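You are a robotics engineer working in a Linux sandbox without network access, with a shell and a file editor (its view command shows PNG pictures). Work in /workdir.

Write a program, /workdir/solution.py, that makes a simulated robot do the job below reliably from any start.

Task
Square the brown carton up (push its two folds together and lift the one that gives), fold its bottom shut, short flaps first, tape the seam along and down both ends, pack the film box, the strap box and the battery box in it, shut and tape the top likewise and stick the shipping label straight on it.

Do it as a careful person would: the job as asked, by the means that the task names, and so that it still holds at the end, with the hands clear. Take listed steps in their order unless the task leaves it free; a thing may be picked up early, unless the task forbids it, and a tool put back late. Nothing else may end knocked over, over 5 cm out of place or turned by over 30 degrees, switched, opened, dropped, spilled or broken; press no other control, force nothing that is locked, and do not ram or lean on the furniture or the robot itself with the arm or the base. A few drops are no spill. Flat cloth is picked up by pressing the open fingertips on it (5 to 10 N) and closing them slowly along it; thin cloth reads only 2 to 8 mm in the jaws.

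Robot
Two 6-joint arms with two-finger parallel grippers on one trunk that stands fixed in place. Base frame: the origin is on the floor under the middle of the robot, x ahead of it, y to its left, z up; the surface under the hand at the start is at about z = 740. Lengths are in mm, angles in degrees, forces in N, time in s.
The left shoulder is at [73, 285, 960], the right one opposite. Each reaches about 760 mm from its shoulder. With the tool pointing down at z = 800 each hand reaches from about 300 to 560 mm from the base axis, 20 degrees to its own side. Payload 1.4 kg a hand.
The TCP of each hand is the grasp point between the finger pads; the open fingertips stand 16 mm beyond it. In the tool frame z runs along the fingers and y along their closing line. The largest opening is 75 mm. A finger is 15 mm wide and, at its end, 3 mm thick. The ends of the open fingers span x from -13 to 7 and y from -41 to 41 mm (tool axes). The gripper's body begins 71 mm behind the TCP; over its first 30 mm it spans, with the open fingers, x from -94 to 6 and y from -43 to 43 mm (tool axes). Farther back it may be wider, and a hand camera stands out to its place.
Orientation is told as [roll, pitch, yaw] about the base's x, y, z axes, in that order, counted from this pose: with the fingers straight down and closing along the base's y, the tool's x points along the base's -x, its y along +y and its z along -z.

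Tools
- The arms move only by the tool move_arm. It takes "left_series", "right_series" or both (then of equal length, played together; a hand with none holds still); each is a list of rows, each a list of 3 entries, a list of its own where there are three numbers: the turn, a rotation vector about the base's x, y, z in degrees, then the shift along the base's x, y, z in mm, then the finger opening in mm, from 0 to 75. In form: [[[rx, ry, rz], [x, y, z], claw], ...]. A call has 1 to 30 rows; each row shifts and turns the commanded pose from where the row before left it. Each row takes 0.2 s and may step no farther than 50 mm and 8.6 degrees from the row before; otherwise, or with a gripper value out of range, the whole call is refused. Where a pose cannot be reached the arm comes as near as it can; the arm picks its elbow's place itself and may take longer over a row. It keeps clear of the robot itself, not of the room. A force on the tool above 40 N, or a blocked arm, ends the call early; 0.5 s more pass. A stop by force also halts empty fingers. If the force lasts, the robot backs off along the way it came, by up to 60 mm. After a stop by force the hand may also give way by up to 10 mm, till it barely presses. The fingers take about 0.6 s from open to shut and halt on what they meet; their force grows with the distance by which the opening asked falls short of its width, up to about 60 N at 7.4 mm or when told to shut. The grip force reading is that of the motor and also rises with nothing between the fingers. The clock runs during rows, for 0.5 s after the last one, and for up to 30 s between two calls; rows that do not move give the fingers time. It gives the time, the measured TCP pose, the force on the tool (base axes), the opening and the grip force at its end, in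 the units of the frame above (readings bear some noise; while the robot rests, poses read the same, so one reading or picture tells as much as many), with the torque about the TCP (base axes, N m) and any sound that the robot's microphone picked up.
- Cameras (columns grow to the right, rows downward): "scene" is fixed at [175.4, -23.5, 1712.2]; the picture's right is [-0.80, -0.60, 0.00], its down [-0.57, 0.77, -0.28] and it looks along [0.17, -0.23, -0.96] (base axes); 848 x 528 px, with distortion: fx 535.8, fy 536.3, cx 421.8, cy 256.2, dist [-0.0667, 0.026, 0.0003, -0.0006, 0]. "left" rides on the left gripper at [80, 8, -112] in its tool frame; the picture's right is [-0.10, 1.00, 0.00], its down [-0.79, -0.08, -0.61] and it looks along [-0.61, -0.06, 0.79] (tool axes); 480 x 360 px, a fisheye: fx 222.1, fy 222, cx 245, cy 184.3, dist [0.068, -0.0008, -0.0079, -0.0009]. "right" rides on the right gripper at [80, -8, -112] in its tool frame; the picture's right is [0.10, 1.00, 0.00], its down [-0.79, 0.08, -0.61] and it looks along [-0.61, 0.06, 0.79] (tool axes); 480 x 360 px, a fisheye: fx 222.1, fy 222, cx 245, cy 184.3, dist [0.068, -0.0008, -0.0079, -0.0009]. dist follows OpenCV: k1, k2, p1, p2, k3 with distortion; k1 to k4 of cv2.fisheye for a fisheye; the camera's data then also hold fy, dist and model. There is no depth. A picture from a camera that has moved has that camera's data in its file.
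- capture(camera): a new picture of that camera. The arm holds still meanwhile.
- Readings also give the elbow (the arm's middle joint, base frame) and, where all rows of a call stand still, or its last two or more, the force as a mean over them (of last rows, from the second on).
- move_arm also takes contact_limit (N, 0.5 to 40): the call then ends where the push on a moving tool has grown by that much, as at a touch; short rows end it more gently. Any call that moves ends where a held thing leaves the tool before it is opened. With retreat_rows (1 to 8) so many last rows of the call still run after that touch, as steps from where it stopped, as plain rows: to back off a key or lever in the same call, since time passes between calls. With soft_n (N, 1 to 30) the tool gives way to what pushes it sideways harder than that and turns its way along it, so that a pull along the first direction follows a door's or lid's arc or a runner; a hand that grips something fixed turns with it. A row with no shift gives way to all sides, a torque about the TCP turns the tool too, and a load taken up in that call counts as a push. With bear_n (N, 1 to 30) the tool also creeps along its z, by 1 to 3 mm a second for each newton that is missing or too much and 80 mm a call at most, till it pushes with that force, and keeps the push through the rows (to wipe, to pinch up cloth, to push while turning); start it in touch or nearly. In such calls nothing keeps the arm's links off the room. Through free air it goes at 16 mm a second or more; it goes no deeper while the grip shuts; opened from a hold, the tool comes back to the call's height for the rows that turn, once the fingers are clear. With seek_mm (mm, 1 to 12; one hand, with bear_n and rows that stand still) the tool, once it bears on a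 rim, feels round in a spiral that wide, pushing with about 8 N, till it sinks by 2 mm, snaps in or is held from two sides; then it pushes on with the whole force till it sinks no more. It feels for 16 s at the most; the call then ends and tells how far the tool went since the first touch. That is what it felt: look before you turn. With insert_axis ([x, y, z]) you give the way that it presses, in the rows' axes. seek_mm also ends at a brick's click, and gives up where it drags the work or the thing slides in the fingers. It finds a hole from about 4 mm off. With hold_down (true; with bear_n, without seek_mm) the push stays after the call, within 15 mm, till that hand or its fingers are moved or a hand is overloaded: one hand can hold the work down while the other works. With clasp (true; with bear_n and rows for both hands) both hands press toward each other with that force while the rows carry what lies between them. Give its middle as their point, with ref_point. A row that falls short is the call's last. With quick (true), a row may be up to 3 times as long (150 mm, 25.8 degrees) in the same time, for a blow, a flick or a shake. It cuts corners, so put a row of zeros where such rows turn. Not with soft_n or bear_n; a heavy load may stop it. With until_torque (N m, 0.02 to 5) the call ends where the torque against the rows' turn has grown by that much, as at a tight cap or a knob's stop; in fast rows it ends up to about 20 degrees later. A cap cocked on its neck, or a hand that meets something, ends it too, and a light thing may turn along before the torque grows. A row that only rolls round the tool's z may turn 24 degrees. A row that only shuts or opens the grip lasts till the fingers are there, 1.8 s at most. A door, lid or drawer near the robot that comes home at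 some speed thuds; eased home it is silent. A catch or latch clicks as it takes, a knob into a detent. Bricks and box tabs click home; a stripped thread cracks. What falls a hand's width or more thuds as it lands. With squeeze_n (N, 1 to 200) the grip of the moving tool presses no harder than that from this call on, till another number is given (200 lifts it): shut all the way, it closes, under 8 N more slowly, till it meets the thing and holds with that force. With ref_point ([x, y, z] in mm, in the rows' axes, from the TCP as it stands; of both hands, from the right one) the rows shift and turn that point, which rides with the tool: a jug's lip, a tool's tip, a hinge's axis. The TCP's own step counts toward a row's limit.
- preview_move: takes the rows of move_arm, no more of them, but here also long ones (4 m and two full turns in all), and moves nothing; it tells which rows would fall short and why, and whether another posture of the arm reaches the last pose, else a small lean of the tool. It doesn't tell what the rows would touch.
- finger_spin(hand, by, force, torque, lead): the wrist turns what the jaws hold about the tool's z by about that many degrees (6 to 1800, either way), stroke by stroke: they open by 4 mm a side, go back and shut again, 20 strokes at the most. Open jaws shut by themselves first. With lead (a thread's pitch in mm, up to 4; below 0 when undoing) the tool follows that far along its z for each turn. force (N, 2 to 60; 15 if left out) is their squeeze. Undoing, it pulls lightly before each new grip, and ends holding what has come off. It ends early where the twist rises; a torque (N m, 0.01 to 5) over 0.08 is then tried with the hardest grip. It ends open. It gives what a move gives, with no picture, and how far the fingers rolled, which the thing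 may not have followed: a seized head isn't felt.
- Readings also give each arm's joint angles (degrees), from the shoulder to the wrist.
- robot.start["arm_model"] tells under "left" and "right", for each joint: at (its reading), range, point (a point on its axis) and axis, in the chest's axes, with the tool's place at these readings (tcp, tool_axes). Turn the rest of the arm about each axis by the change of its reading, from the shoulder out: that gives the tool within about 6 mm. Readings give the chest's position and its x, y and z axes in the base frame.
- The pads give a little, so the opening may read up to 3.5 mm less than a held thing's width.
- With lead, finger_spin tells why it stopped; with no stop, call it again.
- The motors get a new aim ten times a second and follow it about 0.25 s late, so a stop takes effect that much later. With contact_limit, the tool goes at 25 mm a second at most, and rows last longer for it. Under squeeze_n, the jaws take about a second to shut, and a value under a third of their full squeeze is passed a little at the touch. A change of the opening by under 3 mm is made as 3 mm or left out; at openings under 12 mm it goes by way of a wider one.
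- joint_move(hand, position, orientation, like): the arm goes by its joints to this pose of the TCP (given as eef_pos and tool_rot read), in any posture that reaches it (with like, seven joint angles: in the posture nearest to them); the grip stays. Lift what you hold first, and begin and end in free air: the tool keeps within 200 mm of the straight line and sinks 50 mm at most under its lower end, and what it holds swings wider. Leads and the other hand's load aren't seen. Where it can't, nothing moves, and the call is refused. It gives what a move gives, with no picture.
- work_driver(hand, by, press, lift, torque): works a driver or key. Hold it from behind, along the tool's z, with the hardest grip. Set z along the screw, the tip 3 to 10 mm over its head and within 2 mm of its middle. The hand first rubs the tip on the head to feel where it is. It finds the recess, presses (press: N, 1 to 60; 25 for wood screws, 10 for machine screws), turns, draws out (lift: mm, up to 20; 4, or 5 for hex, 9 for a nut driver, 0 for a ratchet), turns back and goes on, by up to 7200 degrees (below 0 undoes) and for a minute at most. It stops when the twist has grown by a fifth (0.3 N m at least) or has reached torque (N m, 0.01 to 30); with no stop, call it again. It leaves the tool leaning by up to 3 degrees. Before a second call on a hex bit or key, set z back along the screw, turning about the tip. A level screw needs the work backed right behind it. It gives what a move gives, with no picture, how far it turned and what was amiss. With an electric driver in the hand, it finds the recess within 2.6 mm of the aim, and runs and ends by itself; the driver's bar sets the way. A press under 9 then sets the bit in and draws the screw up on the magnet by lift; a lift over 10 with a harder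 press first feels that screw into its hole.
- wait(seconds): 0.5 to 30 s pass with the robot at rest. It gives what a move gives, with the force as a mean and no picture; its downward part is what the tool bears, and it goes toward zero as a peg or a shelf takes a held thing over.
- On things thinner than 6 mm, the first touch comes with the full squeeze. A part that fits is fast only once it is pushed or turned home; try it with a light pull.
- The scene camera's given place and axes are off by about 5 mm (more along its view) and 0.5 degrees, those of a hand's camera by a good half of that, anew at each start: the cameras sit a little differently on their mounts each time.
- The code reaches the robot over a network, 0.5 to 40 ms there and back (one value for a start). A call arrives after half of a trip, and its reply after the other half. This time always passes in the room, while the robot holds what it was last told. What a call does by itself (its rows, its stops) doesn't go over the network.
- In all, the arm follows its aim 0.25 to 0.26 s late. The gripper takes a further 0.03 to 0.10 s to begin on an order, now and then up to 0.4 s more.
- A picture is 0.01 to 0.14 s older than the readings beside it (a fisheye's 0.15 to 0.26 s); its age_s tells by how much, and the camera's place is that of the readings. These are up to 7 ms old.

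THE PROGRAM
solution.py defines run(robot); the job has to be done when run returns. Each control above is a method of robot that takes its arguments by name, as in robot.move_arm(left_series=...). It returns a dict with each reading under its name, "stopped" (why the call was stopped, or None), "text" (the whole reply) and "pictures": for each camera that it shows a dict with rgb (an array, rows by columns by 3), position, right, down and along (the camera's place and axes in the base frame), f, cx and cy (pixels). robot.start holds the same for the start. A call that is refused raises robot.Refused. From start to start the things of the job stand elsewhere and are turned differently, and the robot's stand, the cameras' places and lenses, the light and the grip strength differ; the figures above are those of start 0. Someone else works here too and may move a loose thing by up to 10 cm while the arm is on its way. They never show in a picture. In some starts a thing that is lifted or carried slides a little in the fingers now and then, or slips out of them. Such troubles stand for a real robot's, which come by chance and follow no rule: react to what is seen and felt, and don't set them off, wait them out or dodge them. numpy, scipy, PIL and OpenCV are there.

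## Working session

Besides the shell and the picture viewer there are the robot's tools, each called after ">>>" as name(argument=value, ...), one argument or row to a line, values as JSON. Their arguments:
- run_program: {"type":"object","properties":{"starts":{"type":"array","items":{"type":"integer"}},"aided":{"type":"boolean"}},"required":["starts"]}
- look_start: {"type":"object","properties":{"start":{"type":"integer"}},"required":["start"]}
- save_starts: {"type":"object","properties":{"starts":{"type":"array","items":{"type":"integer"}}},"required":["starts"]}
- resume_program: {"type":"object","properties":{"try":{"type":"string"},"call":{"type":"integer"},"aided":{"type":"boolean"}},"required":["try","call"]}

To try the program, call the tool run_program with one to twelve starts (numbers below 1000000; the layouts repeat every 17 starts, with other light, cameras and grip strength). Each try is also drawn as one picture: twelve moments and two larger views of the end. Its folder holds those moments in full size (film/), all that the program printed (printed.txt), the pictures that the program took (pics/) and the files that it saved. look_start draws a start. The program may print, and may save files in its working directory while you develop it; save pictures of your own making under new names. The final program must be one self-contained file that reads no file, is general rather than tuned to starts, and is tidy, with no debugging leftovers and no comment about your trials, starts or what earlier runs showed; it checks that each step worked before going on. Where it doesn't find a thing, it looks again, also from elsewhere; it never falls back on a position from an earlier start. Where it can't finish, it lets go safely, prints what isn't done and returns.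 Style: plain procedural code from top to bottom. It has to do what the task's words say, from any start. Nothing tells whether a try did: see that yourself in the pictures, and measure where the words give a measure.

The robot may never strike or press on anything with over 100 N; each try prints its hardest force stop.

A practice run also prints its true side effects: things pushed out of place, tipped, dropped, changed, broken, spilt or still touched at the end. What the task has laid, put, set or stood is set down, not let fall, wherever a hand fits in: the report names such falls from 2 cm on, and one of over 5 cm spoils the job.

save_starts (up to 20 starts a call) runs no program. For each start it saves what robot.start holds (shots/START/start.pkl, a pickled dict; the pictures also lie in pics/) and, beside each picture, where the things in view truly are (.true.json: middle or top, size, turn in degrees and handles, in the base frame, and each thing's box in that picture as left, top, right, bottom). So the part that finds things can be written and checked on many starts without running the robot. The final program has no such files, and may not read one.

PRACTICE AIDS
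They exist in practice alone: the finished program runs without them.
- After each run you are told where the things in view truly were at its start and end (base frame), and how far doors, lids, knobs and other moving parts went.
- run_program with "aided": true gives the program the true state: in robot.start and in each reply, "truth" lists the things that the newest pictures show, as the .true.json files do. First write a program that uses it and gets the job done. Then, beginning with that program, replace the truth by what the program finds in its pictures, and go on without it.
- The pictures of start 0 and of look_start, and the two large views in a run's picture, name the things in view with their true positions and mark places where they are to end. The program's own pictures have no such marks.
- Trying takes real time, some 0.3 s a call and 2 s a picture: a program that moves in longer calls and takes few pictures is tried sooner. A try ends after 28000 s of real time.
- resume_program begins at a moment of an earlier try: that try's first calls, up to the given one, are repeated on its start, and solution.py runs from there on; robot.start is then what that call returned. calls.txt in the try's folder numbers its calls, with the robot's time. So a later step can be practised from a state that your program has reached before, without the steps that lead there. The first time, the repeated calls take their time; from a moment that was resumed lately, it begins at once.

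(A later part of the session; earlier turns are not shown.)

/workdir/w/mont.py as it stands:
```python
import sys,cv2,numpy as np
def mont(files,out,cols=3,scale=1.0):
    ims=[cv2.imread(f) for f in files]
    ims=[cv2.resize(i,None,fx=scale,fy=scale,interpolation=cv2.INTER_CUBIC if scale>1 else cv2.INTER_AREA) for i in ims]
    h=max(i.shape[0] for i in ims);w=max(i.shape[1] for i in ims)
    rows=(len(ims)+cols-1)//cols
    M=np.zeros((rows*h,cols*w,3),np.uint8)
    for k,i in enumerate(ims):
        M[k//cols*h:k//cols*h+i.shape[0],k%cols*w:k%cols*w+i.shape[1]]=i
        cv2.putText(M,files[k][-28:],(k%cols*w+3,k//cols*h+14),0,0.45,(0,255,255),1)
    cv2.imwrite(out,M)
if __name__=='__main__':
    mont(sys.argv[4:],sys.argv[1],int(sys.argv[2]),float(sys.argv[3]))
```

View /workdir/w/a.png

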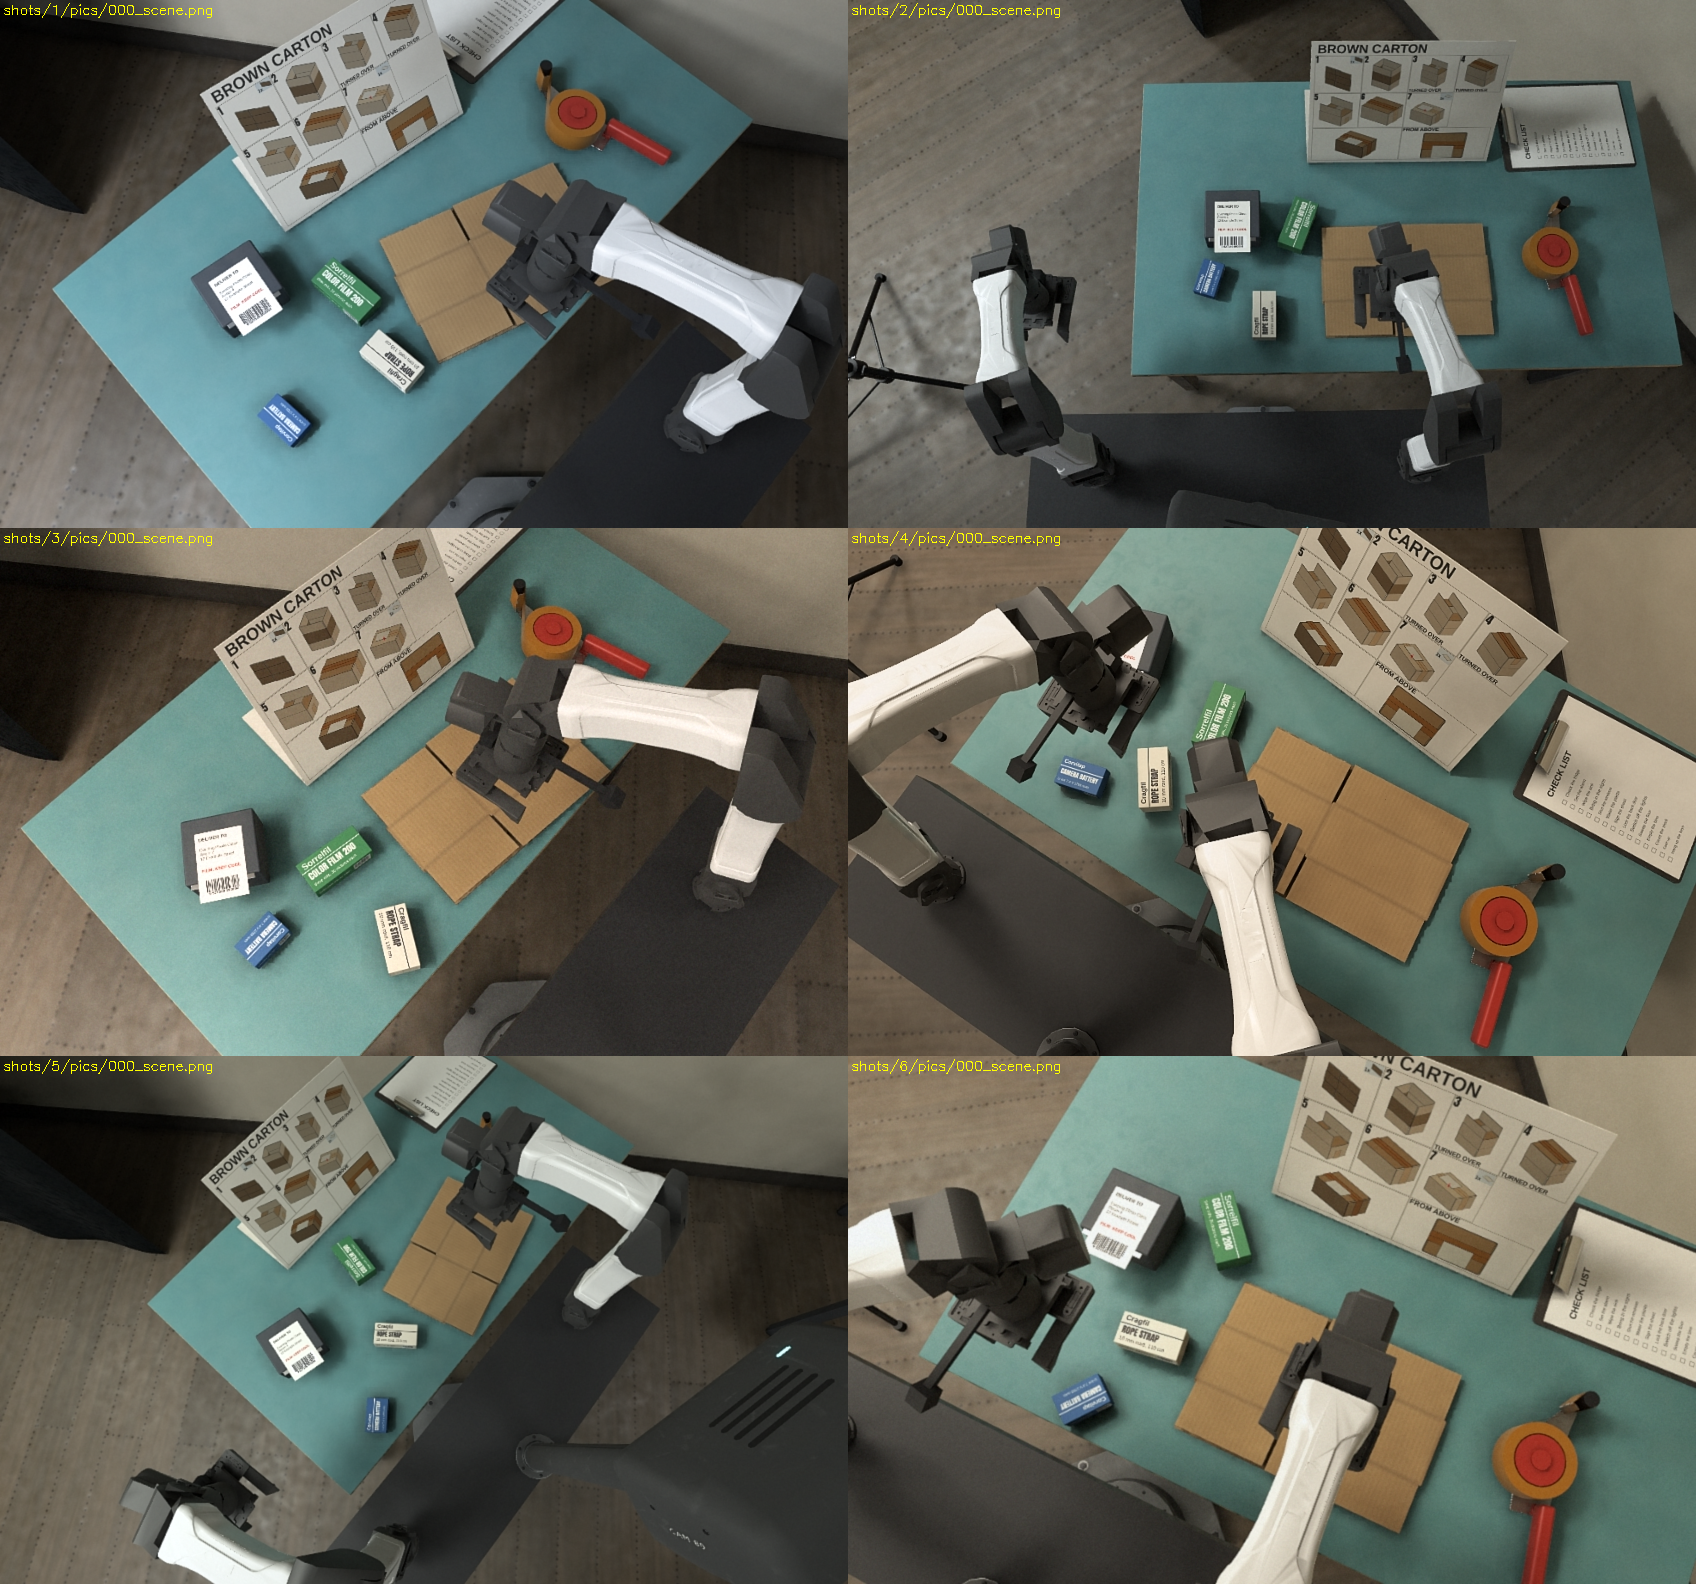

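View /workdir/w/b.png

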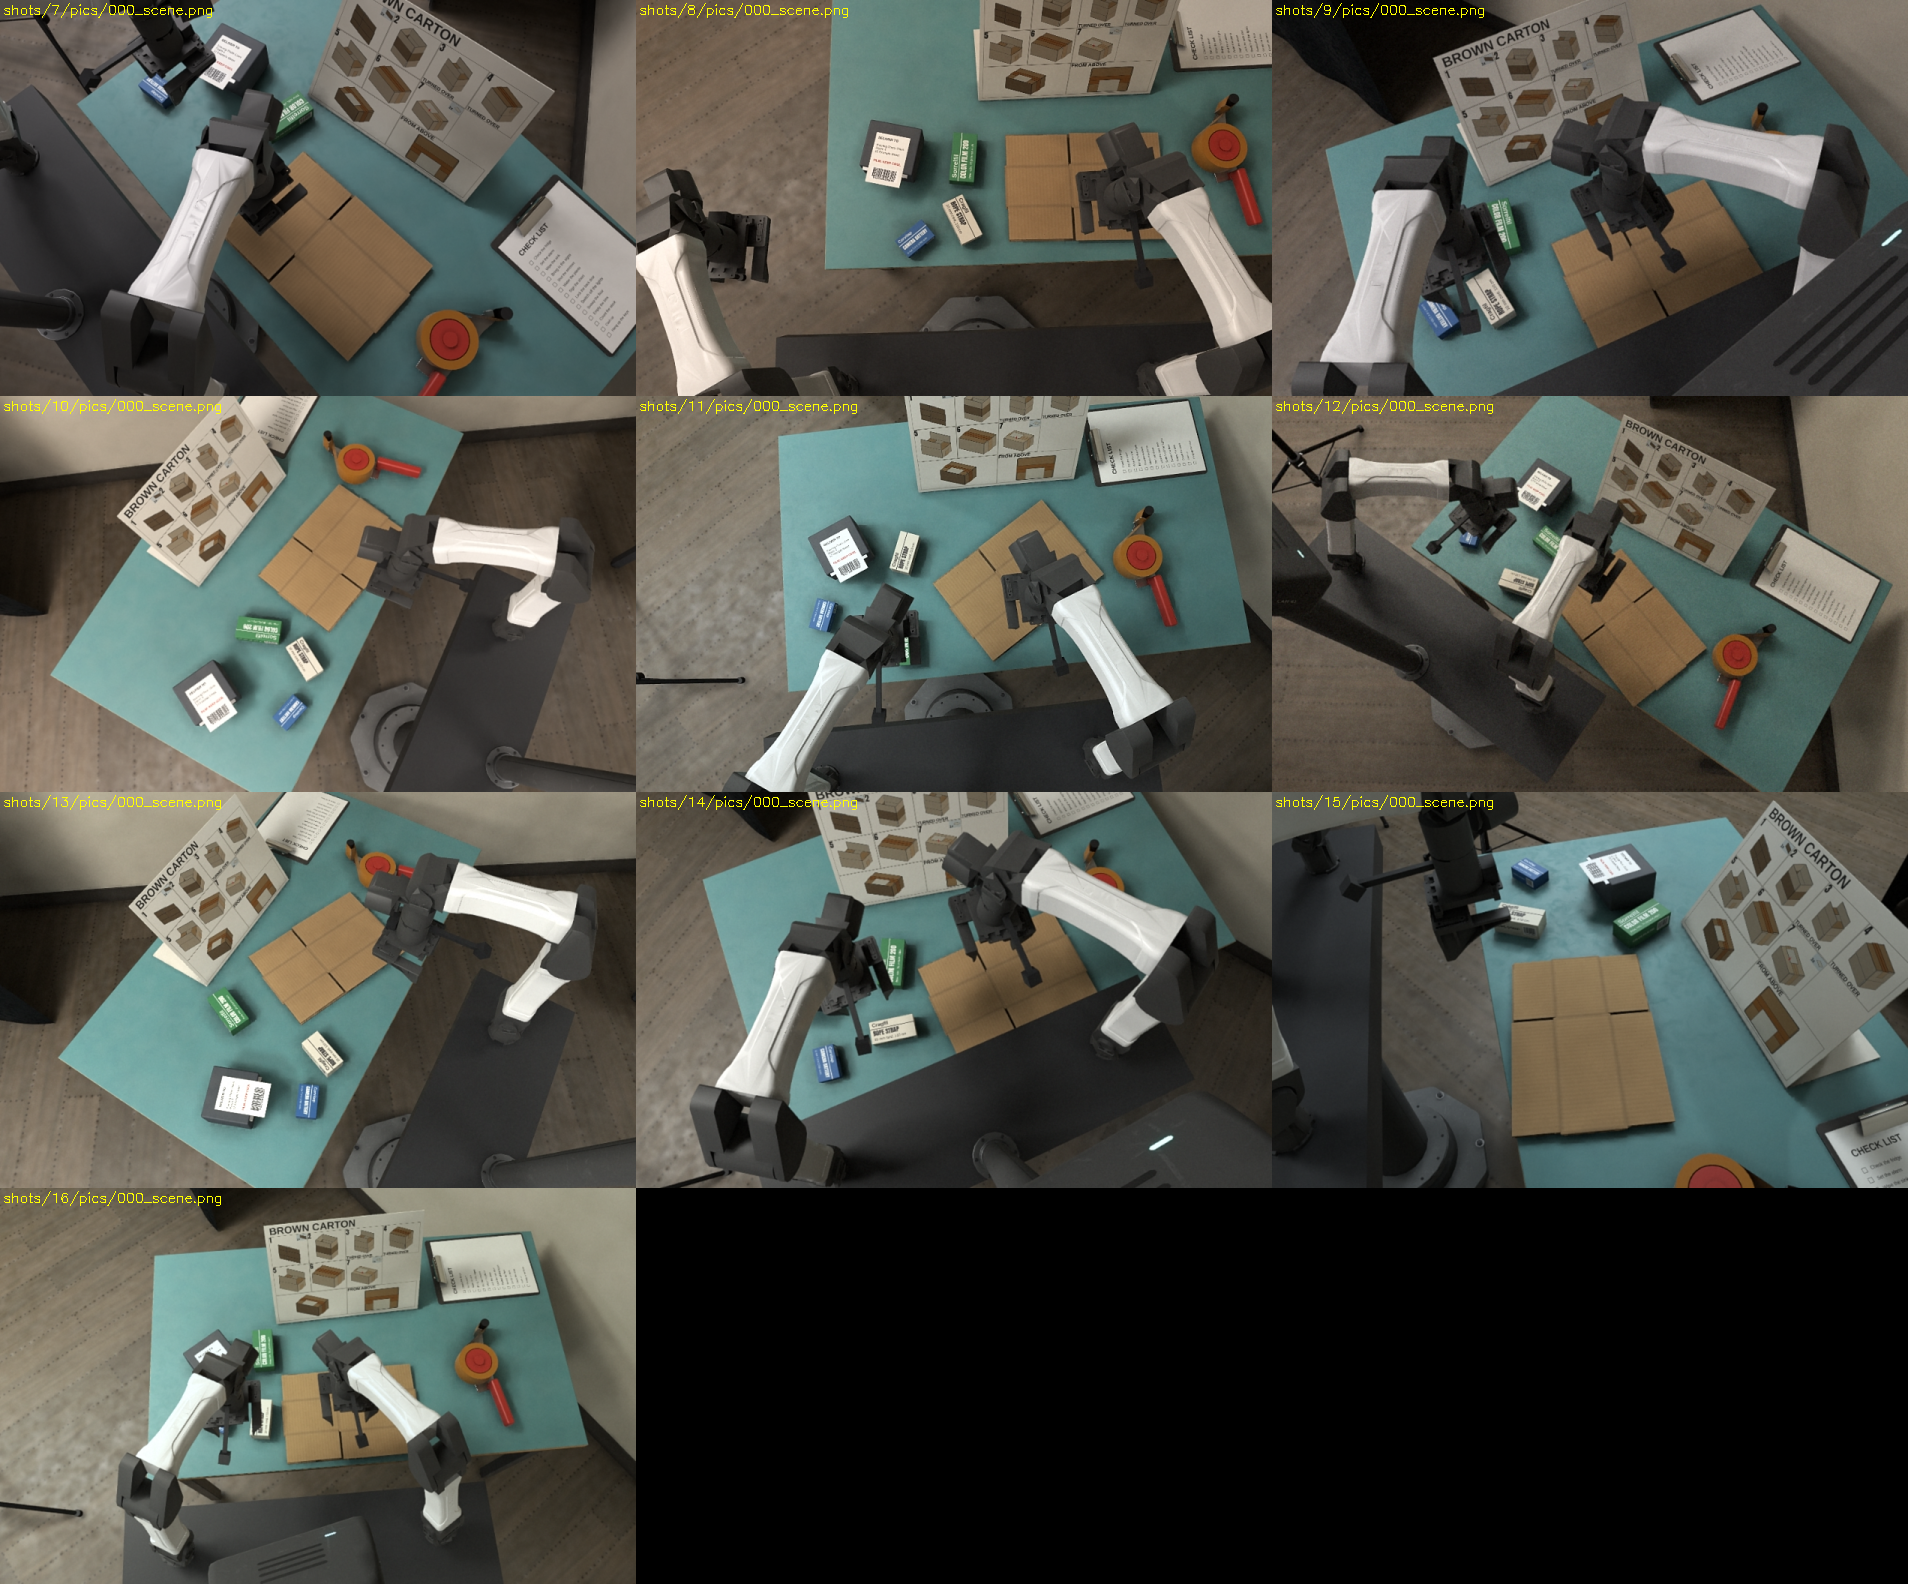

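```bash
cd /workdir; python3 -c "
import cv2,numpy as np
a=cv2.imread('shots/15/pics/000_scene.png')
src=np.float32([[668,10],[880,215],[690,392],[548,180]])
dst=np.float32([[0,0],[1000,0],[1000,700],[0,700]])
cv2.imwrite('w/a.png',cv2.warpPerspective(a,cv2.getPerspectiveTransform(src,dst),(1000,700),flags=cv2.INTER_CUBIC))
L=[]
for s,(x,y) in [(4,(650,420)),(6,(690,420)),(3,(570,110)),(7,(600,440))]:
    a=cv2.imread(f'shots/{s}/pics/000_scene.png')
    a=cv2.copyMakeBorder(a,120,120,120,120,0)
    L.append(cv2.resize(a[y+10:y+230,x+20:x+220],None,fx=2.2,fy=2.2,interpolation=cv2.INTER_CUBIC))
cv2.imwrite('w/b.png',np.hstack(L[:3]))
"; grep -o '{"name": "red tape gun[^}]*}' shots/*/pics/*.true.json | head -20; grep -oh '"name": "[^"]*"' shots/*/pics/*.true.json | sort | uniq -c
```

```text
shots/11/pics/000_left.true.json:{"name": "red tape gun", "centre": [464.0, -516.0, 769.0], "size": [307.0, 125.0, 58.0], "yaw": 10.0, "tilt": 0, "foot_top_z": [740.0, 798.0], "handles": [[375.0, -549.0, 769.0]], "box": [-12, 147, 62, 245]}
shots/11/pics/000_right.true.json:{"name": "red tape gun", "centre": [464.0, -516.0, 769.0], "size": [307.0, 125.0, 58.0], "yaw": 10.0, "tilt": 0, "foot_top_z": [740.0, 798.0], "handles": [[375.0, -549.0, 769.0]], "box": [3, 47, 113, 224]}
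shots/11/pics/000_scene.true.json:{"name": "red tape gun", "centre": [464.0, -516.0, 769.0], "size": [307.0, 125.0, 58.0], "yaw": 10.0, "tilt": 0, "foot_top_z": [740.0, 798.0], "handles": [[375.0, -549.0, 769.0]], "box": [636, 145, 722, 308]}
shots/5/pics/000_left.true.json:{"name": "red tape gun", "centre": [414.0, -616.0, 769.0], "size": [307.0, 125.0, 58.0], "yaw": 10.0, "tilt": 0, "foot_top_z": [740.0, 798.0], "handles": [[325.0, -649.0, 769.0]], "box": [-24, 179, -15, 213]}
shots/5/pics/000_right.true.json:{"name": "red tape gun", "centre": [414.0, -616.0, 769.0], "size": [307.0, 125.0, 58.0], "yaw": 10.0, "tilt": 0, "foot_top_z": [740.0, 798.0], "handles": [[325.0, -649.0, 769.0]], "box": [14, 44, 117, 202]}
shots/5/pics/000_scene.true.json:{"name": "red tape gun", "centre": [414.0, -616.0, 769.0], "size": [307.0, 125.0, 58.0], "yaw": 10.0, "tilt": 0, "foot_top_z": [740.0, 798.0], "handles": [[325.0, -649.0, 769.0]], "box": [480, 55, 491, 73]}
shots/6/pics/000_left.true.json:{"name": "red tape gun", "centre": [414.0, -616.0, 769.0], "size": [307.0, 125.0, 58.0], "yaw": 10.0, "tilt": 0, "foot_top_z": [740.0, 798.0], "handles": [[325.0, -649.0, 769.0]], "box": [-18, 149, 48, 246]}
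shots/6/pics/000_right.true.json:{"name": "red tape gun", "centre": [414.0, -616.0, 769.0], "size": [307.0, 125.0, 58.0], "yaw": 10.0, "tilt": 0, "foot_top_z": [740.0, 798.0], "handles": [[325.0, -649.0, 769.0]], "box": [8, 49, 118, 226]}
shots/6/pics/000_scene.true.json:{"name": "red tape gun", "centre": [414.0, -616.0, 769.0], "size": [307.0, 125.0, 58.0], "yaw": 10.0, "tilt": 0, "foot_top_z": [740.0, 798.0], "handles": [[325.0, -649.0, 769.0]], "box": [642, 334, 753, 535]}
     51 "name": "battery box"
     51 "name": "brown carton back bottom flap"
     51 "name": "brown carton back top flap"
     51 "name": "brown carton back wall"
     51 "name": "brown carton front bottom flap"
     48 "name": "brown carton front top flap"
     51 "name": "brown carton inside"
     51 "name": "brown carton left bottom flap"
     48 "name": "brown carton left top flap"
     51 "name": "brown carton left wall"
     12 "name": "brown carton right bottom flap"
      3 "name": "brown carton right wall"
     42 "name": "brown carton"
      9 "name": "carton leaflet"
     51 "name": "film box"
     42 "name": "label feeder"
      9 "name": "red tape gun"
     51 "name": "shipping label"
     51 "name": "strap box"
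```

View /workdir/w/a.png

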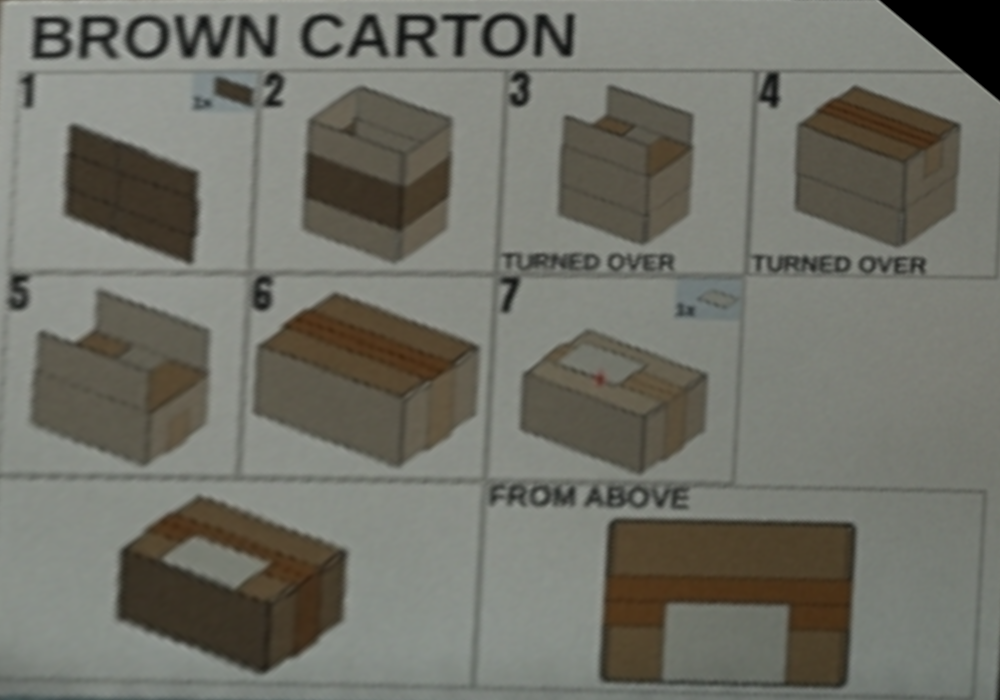

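View /workdir/w/b.png

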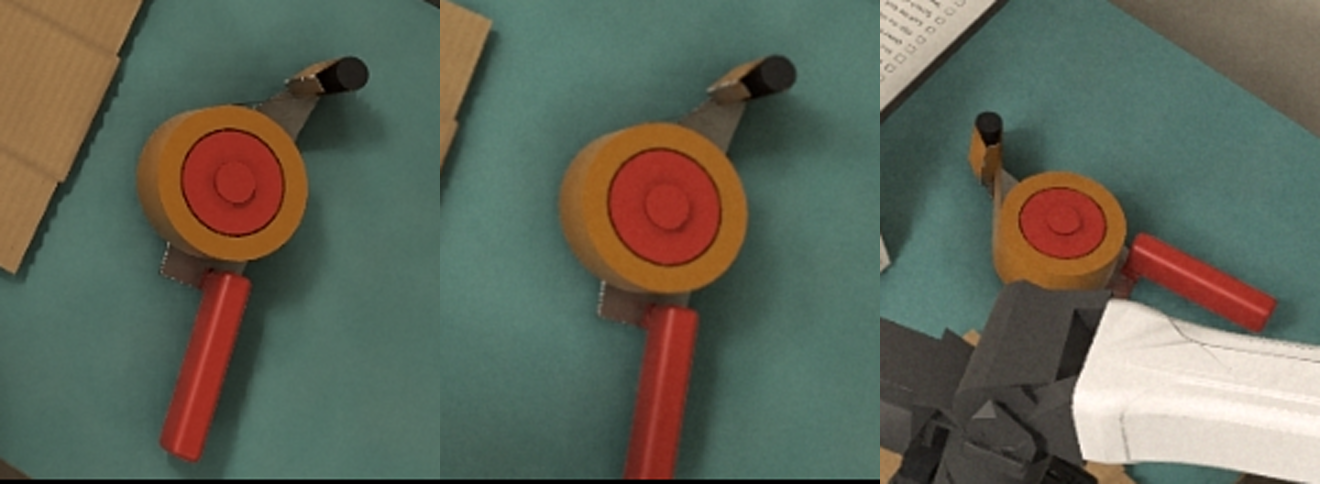

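```bash
cd /workdir; cat > w/kin.py <<'E'
import numpy as np, pickle
from scipy.spatial.transform import Rotation as Rot
R0=np.diag([-1.,1,-1])
def rv(v): return Rot.from_rotvec(np.radians(v)).as_matrix()
def rpy2R(a): return Rot.from_euler('xyz',a,degrees=True).as_matrix()@R0
def R2rpy(R): return Rot.from_matrix(R@R0).as_euler('xyz',degrees=True)
S=pickle.load(open('/workdir/shots/0/start.pkl','rb'))
IDX=[0,1,3,4,5,6]
def fk(h,q,S=S,full=False):
    m=S['arm_model'][h]
    R=np.eye(3);t=np.zeros(3);P=[];A=[]
    for k,i in enumerate(IDX):
        p=np.array(m['point'][i]);a=np.array(m['axis'][i]);a=a/np.linalg.norm(a)
        P.append(R@p+t);A.append(R@a)
        Q=rv(a*(q[k]-m['at'][i]))
        t=t+R@(p-Q@p);R=R@Q
    c=np.array(S['chest position'])
    T=np.array(m['tool_axes']).T
    if full: return R@np.array(m['tcp'])+t+c,R@T,np.array(P)+c,np.array(A)
    return R@np.array(m['tcp'])+t+c,R@T
if __name__=='__main__':
    np.set_printoptions(precision=1,suppress=True)
    for s in range(4):
        S2=pickle.load(open(f'/workdir/shots/{s}/start.pkl','rb'))
        for h in('left','right'):
            q=np.array(S2[h+'_joint angles'])[IDX]
            p,R=fk(h,q);print(h,q,p,S2[h+'_eef_pos'],R2rpy(R),S2[h+'_tool_rot'],S2['chest position'])
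    for h in('left','right'):
        p,R,P,A=fk(h,[0,0,90,0,90,0],full=True);print(p,R,P,A,sep='\n')
E
python3 w/kin.py
cat > solution.py <<'E'
import numpy as np, time, os, sys
from scipy.spatial.transform import Rotation as Rot
R0=np.diag([-1.,1,-1])
def run(robot):
    print(os.getcwd(), sys.version, [a for a in dir(robot) if not a.startswith('_')])
    s=robot.start
    print([t['name'] for t in s['truth']] if isinstance(s['truth'],list) else s['truth'])
    t=time.time()
    r=robot.move_arm(left_series=[[[0,0,0],[0,30,0],75]]*5,right_series=[[[0,0,0],[0,-40,0],75]]*5)
    print(time.time()-t, r['text'], list(r.keys()), list(r['pictures'].keys()))
    for pos,ori in [([380,-560,960],[0,0,0]),([420,-600,900],[0,0,-20]),([450,-500,860],[-40,0,-10]),([330,-590,850],[0,-30,0])]:
        try:
            t=time.time()
            r=robot.joint_move(hand='right',position=pos,orientation=ori)
            print(time.time()-t, r['text'])
            t=time.time()
            r=robot.capture(camera='right')
            print(time.time()-t, r['text'])
        except robot.Refused as e: print('ref',e)
    for pos,ori in [([420,100,930],[0,0,0]),([350,100,850],[0,-50,0])]:
        try:
            r=robot.joint_move(hand='left',position=pos,orientation=ori)
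            r=robot.capture(camera='left')
        except robot.Refused as e: print('ref',e)
    print(robot.preview_move(left_series=[[[0,0,0],[0,0,300],75],[[0,0,0],[500,0,0],75]])['text'])
    r=robot.capture(camera='scene')
    print(r['truth'])
E
```

```text
left [47.6 23.5 81.6 74.2 90.3 46.7] [273.2  20.3 955.4] [273.0, 20.4, 955.5] [-0.3 -0.7 -0.9] [-0.3, -0.7, -1.0] [-0.0, -0.1, 960.0]
right [ 7.   1.9 94.3 83.5 89.4  6.6] [ 293.8 -264.6 1016.6] [293.8, -264.7, 1016.3] [ 0.6 -0.2  0.4] [0.6, -0.2, 0.4] [-0.0, -0.1, 960.0]
left [-19.2   7.1  93.7  79.8  90.6 -18.6] [300.7 400.4 995.3] [300.6, 400.6, 995.5] [0.4 0.8 0.6] [0.4, 0.8, 0.7] [0.0, 0.0, 960.0]
right [ 8.9  3.9 98.1 78.  90.   8.6] [ 302.6 -255.5  990.8] [302.7, -255.4, 990.8] [ 0.  -0.   0.3] [0.0, 0.0, 0.3] [0.0, 0.0, 960.0]
left [-18.7   7.6 103.6  70.3  90.9 -17.9] [298.2 397.6 950.1] [298.3, 397.8, 950.4] [0.4 1.7 0.8] [0.4, 1.6, 0.8] [0.0, -0.0, 960.0]
right [ 11.    6.8 103.4  69.5  89.2  10.7] [ 313.2 -240.2  953.4] [313.1, -240.0, 953.3] [ 0.8 -0.2  0.3] [0.8, -0.2, 0.3] [0.0, -0.0, 960.0]
left [-29.3   6.9 104.2  69.7  90.2 -28.5] [276.2 445.9 950.2] [275.9, 445.7, 949.9] [-0.2  0.8  0.8] [-0.3, 0.8, 0.8] [-0.1, 0.2, 960.0]
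right [17.9 16.  92.5 71.5 89.2 17.2] [ 342.8 -192.6  952.8] [343.1, -192.4, 953.0] [0.8 0.2 0.7] [0.8, 0.2, 0.6] [-0.1, 0.2, 960.0]
[ 565.3  299.9 1240. ]
[[-0.  0.  1.]
 [ 0.  1. -0.]
 [-1.  0.  0.]]
[[  60.   299.9  919.1]
 [  80.   299.9  960. ]
 [  80.   299.9 1224. ]
 [ 325.   299.9 1284. ]
 [ 399.   299.9 1323.5]
 [ 434.3  299.9 1284. ]]
[[ 0.  0. -1.]
 [-0.  1.  0.]
 [-0.  1. -0.]
 [-0.  1.  0.]
 [-0. -0.  1.]
 [-1.  0. -0.]]
[ 565.3 -300.1 1240.1]
[[ 0.  0.  1.]
 [ 0.  1.  0.]
 [-1.  0.  0.]]
[[  60.  -300.1  919.1]
 [  80.  -300.   960. ]
 [  80.  -300.1 1224. ]
 [ 325.  -300.1 1284. ]
 [ 399.  -300.1 1323.6]
 [ 434.3 -300.1 1284. ]]
[[ 0.  0.  1.]
 [ 0.  1.  0.]
 [ 0.  1. -0.]
 [ 0.  1. -0.]
 [ 0. -0. -1.]
 [ 1.  0.  0.]]
```

>>> run_program(
  starts=[6],
  aided=true,
)

```text
start 6: the program ran to its end; ended at 8 s after 14 calls; force stops 0; side effects: none; picture: runs/002_start6/film.png
truly, at the start (base frame, mm): film box middle [585.0, -34.0, 759.0], turned -140.0 degrees; brown carton inside top [355.0, -205.0, 818.0], turned -90.0 degrees; strap box middle [379.0, -10.0, 760.0], turned -82.0 degrees; battery box middle [251.0, 42.0, 755.0], turned 142.0 degrees; shipping label middle [505.0, 100.0, 815.0], turned -90.0 degrees; brown carton back bottom flap middle [311.0, -355.0, 751.0], turned to 0.0 degrees (shut 90.0, open 0.0); brown carton front bottom flap middle [311.0, -205.0, 742.0], turned to 0.0 degrees (shut 90.0, open 0.0); brown carton back wall middle [400.0, -355.0, 751.0], turned to 178.0 degrees (shut 90.0, open 0.0); brown carton left bottom flap middle [315.0, -170.0, 748.0], turned to 0.0 degrees (shut 90.0, open 0.0); brown carton left wall middle [400.0, -170.0, 748.0], turned to 2.0 degrees (shut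 90.0, open 0.0); brown carton back top flap middle [489.0, -355.0, 751.0], turned to 0.0 degrees (shut 90.0, open 0.0); brown carton front top flap middle [489.0, -205.0, 742.0], turned to 0.0 degrees (shut 90.0, open 0.0); brown carton left top flap middle [485.0, -170.0, 748.0], turned to 0.0 degrees (shut 90.0, open 0.0); label feeder middle [531.0, 100.0, 777.0], turned -90.0 degrees; red tape gun middle [414.0, -616.0, 769.0], turned 10.0 degrees
truly, at the end (base frame, mm): brown carton middle [400.0, -205.0, 742.0], turned -90.0 degrees; film box middle [585.0, -34.0, 759.0], turned -140.0 degrees; brown carton inside top [355.0, -205.0, 818.0], turned -90.0 degrees; strap box middle [379.0, -10.0, 760.0], turned -82.0 degrees; battery box middle [251.0, 42.0, 755.0], turned 142.0 degrees; shipping label middle [505.0, 100.0, 815.0], turned -90.0 degrees; red tape gun middle [414.0, -616.0, 769.0], turned 10.0 degrees; label feeder middle [531.0, 100.0, 777.0], turned -90.0 degrees; brown carton right bottom flap middle [315.0, -390.0, 744.0], turned to -0.0 degrees (shut 90.0, open 0.0); brown carton right wall middle [400.0, -390.0, 744.0], turned to 2.0 degrees (shut 90.0, open 0.0); brown carton back bottom flap middle [311.0, -355.0, 751.0], turned to 0.0 degrees (shut 90.0, open 0.0); brown carton back wall middle [400.0, -355.0, 751.0], turned to 178.0 degrees (shut 90.0, open 0.0); brown carton back top flap middle [489.0, -355.0, 751.0], turned to 0.0 degrees (shut 90.0, open 0.0); brown carton left bottom flap middle [315.0, -170.0, 748.0], turned to 0.0 degrees (shut 90.0, open 0.0); brown carton left wall middle [400.0, -170.0, 748.0], turned to 2.0 degrees (shut 90.0, open 0.0); brown carton left top flap middle [485.0, -170.0, 748.0], turned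 to 0.0 degrees (shut 90.0, open 0.0)
truly, parts that move: brown carton back bottom flap turns from 90 (shut) to 0 (open) degrees: 0 at the start, 0 to 0 on the way, 0 at the end; brown carton front bottom flap turns from 90 (shut) to 0 (open) degrees: 0 at the start, 0 to 0 on the way, 0 at the end; brown carton back wall turns from 90 (shut) to 0 (open) degrees: 178 at the start, 178 to 178 on the way, 178 at the end; brown carton left bottom flap turns from 90 (shut) to 0 (open) degrees: 0 at the start, 0 to 0 on the way, 0 at the end; brown carton left wall turns from 90 (shut) to 0 (open) degrees: 2 at the start, 2 to 2 on the way, 2 at the end; brown carton back top flap turns from 90 (shut) to 0 (open) degrees: 0 at the start, 0 to 0 on the way, 0 at the end; brown carton front top flap turns from 90 (shut) to 0 (open) degrees: 0 at the start, 0 to 0 on the way, 0 at the end; brown carton left top flap turns from 90 (shut) to 0 (open) degrees: 0 at the start, 0 to 0 on the way, 0 at the end
0, 818.0], 'size': [208.0, 138.0], 'yaw': -90.0}, {'name': 'strap box', 'centre': [379.0, -10.0, 760.0], 'size': [100.0, 50.0, 40.0], 'yaw': -82.0, 'tilt': 0, 'foot_top_z': [740.0, 780.0]}, {'name': 'battery box', 'centre': [251.0, 42.0, 755.0], 'size': [76.0, 48.0, 30.0], 'yaw': 142.0, 'tilt': 0, 'foot_top_z': [740.0, 770.0]}, {'name': 'shipping label', 'centre': [505.0, 100.0, 815.0], 'size': [76.0, 114.0, 0.0], 'yaw': -90.0, 'tilt': 0, 'foot_top_z': [814.0, 816.0]}, {'name': 'red tape gun', 'centre': [414.0, -616.0, 769.0], 'size': [307.0, 125.0, 58.0], 'yaw': 10.0, 'tilt': 0, 'foot_top_z': [740.0, 798.0], 'handles': [[325.0, -649.0, 769.0]]}, {'name': 'label feeder', 'centre': [531.0, 100.0, 777.0], 'size': [120.0, 118.0, 75.0], 'yaw': -90.0, 'tilt': 0, 'foot_top_z': [740.0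, 815.0]}, {'name': 'brown carton right bottom flap', 'centre': [315.0, -390.0, 744.0], 'handles': [[285.0, -366.0, 744.0]], 'moves': 'turns', 'axis': [0.0, 1.0, -0.03], 'pivot': [353.0, -390.0, 744.0], 'now': -0.0, 'shut_open': [90.0, 0.0]}, {'name': 'brown carton right wall', 'centre': [400.0, -390.0, 744.0], 'moves': 'turns', 'axis': [-1.0, 0.0, 0.0], 'pivot': [400.0, -315.0, 743.0], 'now': 2.0, 'shut_open': [90.0, 0.0]}, {'name': 'brown carton back bottom flap', 'centre': [311.0, -355.0, 751.0], 'handles': [[281.0, -391.0, 751.0]], 'moves': 'turns', 'axis': [0.0, -1.0, 0.0], 'pivot': [349.0, -355.0, 751.0], 'now': 0.0, 'shut_open': [90.0, 0.0]}, {'name': 'brown carton back wall', 'centre': [400.0, -355.0, 751.0], 'moves': 'turns', 'axis': [-1.0, 0.0, 0.0], 'pivot': [400.0, -465.0, 749.0], 'now': 178.0, 'shut_open': [90.0, 0.0]}, {'name': 'brown carton back top flap', 'centre': [489.0, -355.0, 751.0], 'handles': [[519.0, -355.0, 751.0]], 'moves': 'turns', 'axis': [0.0, 1.0, 0.0], 'pivot': [451.0, -355.0, 751.0], 'now': 0.0, 'shut_open': [90.0, 0.0]}, {'name': 'brown carton left bottom flap', 'centre': [315.0, -170.0, 748.0], 'handles': [[285.0, -194.0, 749.0]], 'moves': 'turns', 'axis': [0.0, -1.0, 0.03], 'pivot': [353.0, -170.0, 748.0], 'now': 0.0, 'shut_open': [90.0, 0.0]}, {'name': 'brown carton left wall', 'centre': [400.0, -170.0, 748.0], 'moves': 'turns', 'axis': [-1.0, 0.0, 0.0], 'pivot': [400.0, -245.0, 749.0], 'now': 2.0, 'shut_open': [90.0, 0.0]}, {'name': 'brown carton left top flap', 'centre': [485.0, -170.0, 748.0], 'handles': [[515.0, -170.0, 748.0]], 'moves': 'turns', 'axis': [0.0, 1.0, -0.03], 'pivot': [447.0, -170.0, 748.0], 'now': 0.0, 'shut_open': [90.0, 0.0]}]
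```

```bash
cd /workdir; ls -R runs | head -60; cut -c1-400 runs/002_start6/printed.txt | head -70; cut -c1-200 runs/002_start6/calls.txt
```

```text
runs:
002_start6

runs/002_start6:
calls.txt
film
film.png
pics
printed.txt
solution.py

runs/002_start6/film:
00_0s.png
01_0s.png
02_5s.png
03_5s.png
04_5s.png
05_5s.png
06_8s.png
07_8s.png
08_8s.png
09_8s.png
10_8s.png
11_8s.png

runs/002_start6/pics:
000_left.json
000_left.png
000_right.json
000_right.png
000_scene.json
000_scene.png
003_right.json
003_right.png
006_right.json
006_right.png
009_right.json
009_right.png
011_left.json
011_left.png
013_left.json
013_left.png
015_scene.json
015_scene.png
/workdir/runs/002_start6 3.13.15 (main, Aug  5 2026, 12:25:43) [GCC 15.3.0] ['Refused', 'start']
['film box', 'brown carton inside', 'strap box', 'battery box', 'shipping label', 'brown carton back bottom flap', 'brown carton front bottom flap', 'brown carton back wall', 'brown carton left bottom flap', 'brown carton left wall', 'brown carton back top flap', 'brown carton front top flap', 'brown carton left top flap', 'label feeder', 'red tape gun']
0.4274320602416992 time: 1.6
left_eef_pos: [267.3, 200.2, 1005.3]
left_tool_rot: [-0.4, 0.7, 0.9]
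left_wrist_force: [3.8, -1.2, 2.7]
left_torque: [-0.02, 0.07, 0.12]
left_width: 75.0
left_grasp_force: 0.1
left_joint angles: [21.2, 0.2, 0.0, 98.8, 81.6, 89.4, 22.0]
left_elbow: [80.1, 292.1, 1223.9]
right_eef_pos: [313.5, -488.0, 952.8]
right_tool_rot: [-0.6, -0.8, -1.6]
right_wrist_force: [-4.8, 3.2, -3.2]
right_torque: [0.03, -0.07, -0.07]
right_width: 75.0
right_grasp_force: 0.0
right_joint angles: [-32.4, 16.9, 0.0, 91.1, 70.9, 90.1, -30.9]
right_elbow: [141.9, -352.0, 1213.0]
left joints allow a turn about the tool's z of: [150.0, -100.0]
right joints allow a turn about the tool's z of: [160.0, -80.0]
chest position: [0.1, 0.0, 960.0]
chest axes: [[1.0, 0.0, 0.0], [0.0, 1.0, 0.0], [0.0, 0.0, 1.0]] ['stopped', 'text', 'time', 'left_eef_pos', 'left_tool_rot', 'left_wrist_force', 'left_torque', 'left_width', 'left_grasp_force', 'left_joint angles', 'left_elbow', 'right_eef_pos', 'right_tool_rot', 'right_wrist_force', 'right_torque', 'right_width', 'right_grasp_force', 'right_joint angles', 'right_elbow', "left joints allow a turn 
0.379901647567749 time: 2.8
left_eef_pos: [266.9, 201.6, 1003.7]
left_tool_rot: [-0.3, 0.8, -0.3]
left_wrist_force: [6.2, -1.6, 3.6]
left_torque: [0.04, 0.06, 0.05]
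left_width: 75.0
left_grasp_force: 0.1
left_joint angles: [21.1, 0.2, 0.0, 99.1, 81.3, 89.4, 20.8]
left_elbow: [78.9, 291.7, 1224.2]
right_eef_pos: [383.6, -561.0, 961.7]
right_tool_rot: [-1.1, -1.3, -0.6]
right_wrist_force: [-7.7, 7.1, -3.4]
right_torque: [-0.08, -0.03, -0.09]
right_width: 75.0
right_grasp_force: 0.1
right_joint angles: [-35.4, 41.8, 0.0, 51.3, 85.1, 90.1, -34.8]
right_elbow: [220.0, -413.1, 1157.0]
chest position: [0.1, 0.0, 960.0]
chest axes: [[1.0, 0.0, 0.0], [0.0, 1.0, 0.0], [0.0, 0.0, 1.0]]
0.43598461151123047 taken
ref it found no way there; nothing moved
0.2933621406555176 time: 3.9
left_eef_pos: [267.1, 201.7, 1003.7]
left_tool_rot: [-0.4, 0.8, -0.3]
left_wrist_force: [4.6, -2.0, 2.4]
left_torque: [0.04, 0.05, 0.04]
left_width: 75.0
left_grasp_force: 0.0
left_joint angles: [21.0, 0.2, 0.0, 99.1, 81.3, 89.4, 20.8]
left_elbow: [79.0, 292.9, 1224.0]
right_eef_pos: [449.3, -478.8, 855.0]
right_tool_rot: [-34.2, 4.1, -5.5]
right_wrist_force: [2.5, 1.6, 0.6]
right_torque: [0.11, 0.1, 0.04]
right_width: 75.0
right_grasp_force: 0.0
right_joint angles: [-11.4, 48.8, 0.0, 71.3, 60.0, 124.4, -7.1]
right_elbow: [274.1, -342.9, 1134.1]
chest position: [0.1, 0.1, 960.0]
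chest axes: [[1.0, 0.0001, 0.0], [-0.0001, 1.0, -0.0001], [0.0, 0.0001, 1.0]]
0.31830716133117676 taken
0.42380857467651367 time: 5.1
left_eef_pos: [267.0, 201.4, 1003.6]
left_tool_rot: [-0.4, 0.7, -0.3]
left_wrist_force: [3.4, -2.2, 1.9]
left_torque: [0.07, 0.09, 0.07]
left_width: 75.0
1 1.6 s move_arm
2 2.8 s joint_move
3 2.8 s capture
4 3.9 s joint_move
5 3.9 s capture
6 5.1 s joint_move
7 5.1 s capture
8 6.4 s joint_move
9 6.4 s capture
10 8.1 s joint_move
11 8.2 s capture
12 8.2 s preview_move
13 8.2 s capture
```

```bash
cd /workdir; cd runs/002_start6/pics; python3 ../../../w/mont.py /workdir/w/a.png 3 1.2 003_right.png 006_right.png 009_right.png 011_left.png 013_left.png; grep -n -A12 'row' ../printed.txt | cut -c1-300 | head -20
```

```text
2:['film box', 'brown carton inside', 'strap box', 'battery box', 'shipping label', 'brown carton back bottom flap', 'brown carton front bottom flap', 'brown carton back wall', 'brown carton left bottom flap', 'brown carton left wall', 'brown carton back top flap', 'brown carton front top flap', 'br
3-0.4274320602416992 time: 1.6
4-left_eef_pos: [267.3, 200.2, 1005.3]
5-left_tool_rot: [-0.4, 0.7, 0.9]
6-left_wrist_force: [3.8, -1.2, 2.7]
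7-left_torque: [-0.02, 0.07, 0.12]
8-left_width: 75.0
9-left_grasp_force: 0.1
10-left_joint angles: [21.2, 0.2, 0.0, 98.8, 81.6, 89.4, 22.0]
11-left_elbow: [80.1, 292.1, 1223.9]
12-right_eef_pos: [313.5, -488.0, 952.8]
13-right_tool_rot: [-0.6, -0.8, -1.6]
14-right_wrist_force: [-4.8, 3.2, -3.2]
--
85:left hand would fall short: row 2 (row 2: the arm can't take that pose from this posture; short by 319.0 mm and 0.0 degrees; no clear posture reaches the last pose from here)
86:[{'name': 'brown carton', 'centre': [400.0, -205.0, 742.0], 'size': [220.0, 101.0, 4.0], 'yaw': -90.0, 'tilt': 0, 'foot_top_z': [740.0, 743.0]}, {'name': 'film box', 'centre': [585.0, -34.0, 759.0], 'size': [114.0, 56.0, 38.0], 'yaw': -140.0, 'tilt': 0, 'foot_top_z': [740.0, 778.0]}, {'name': 'br
```

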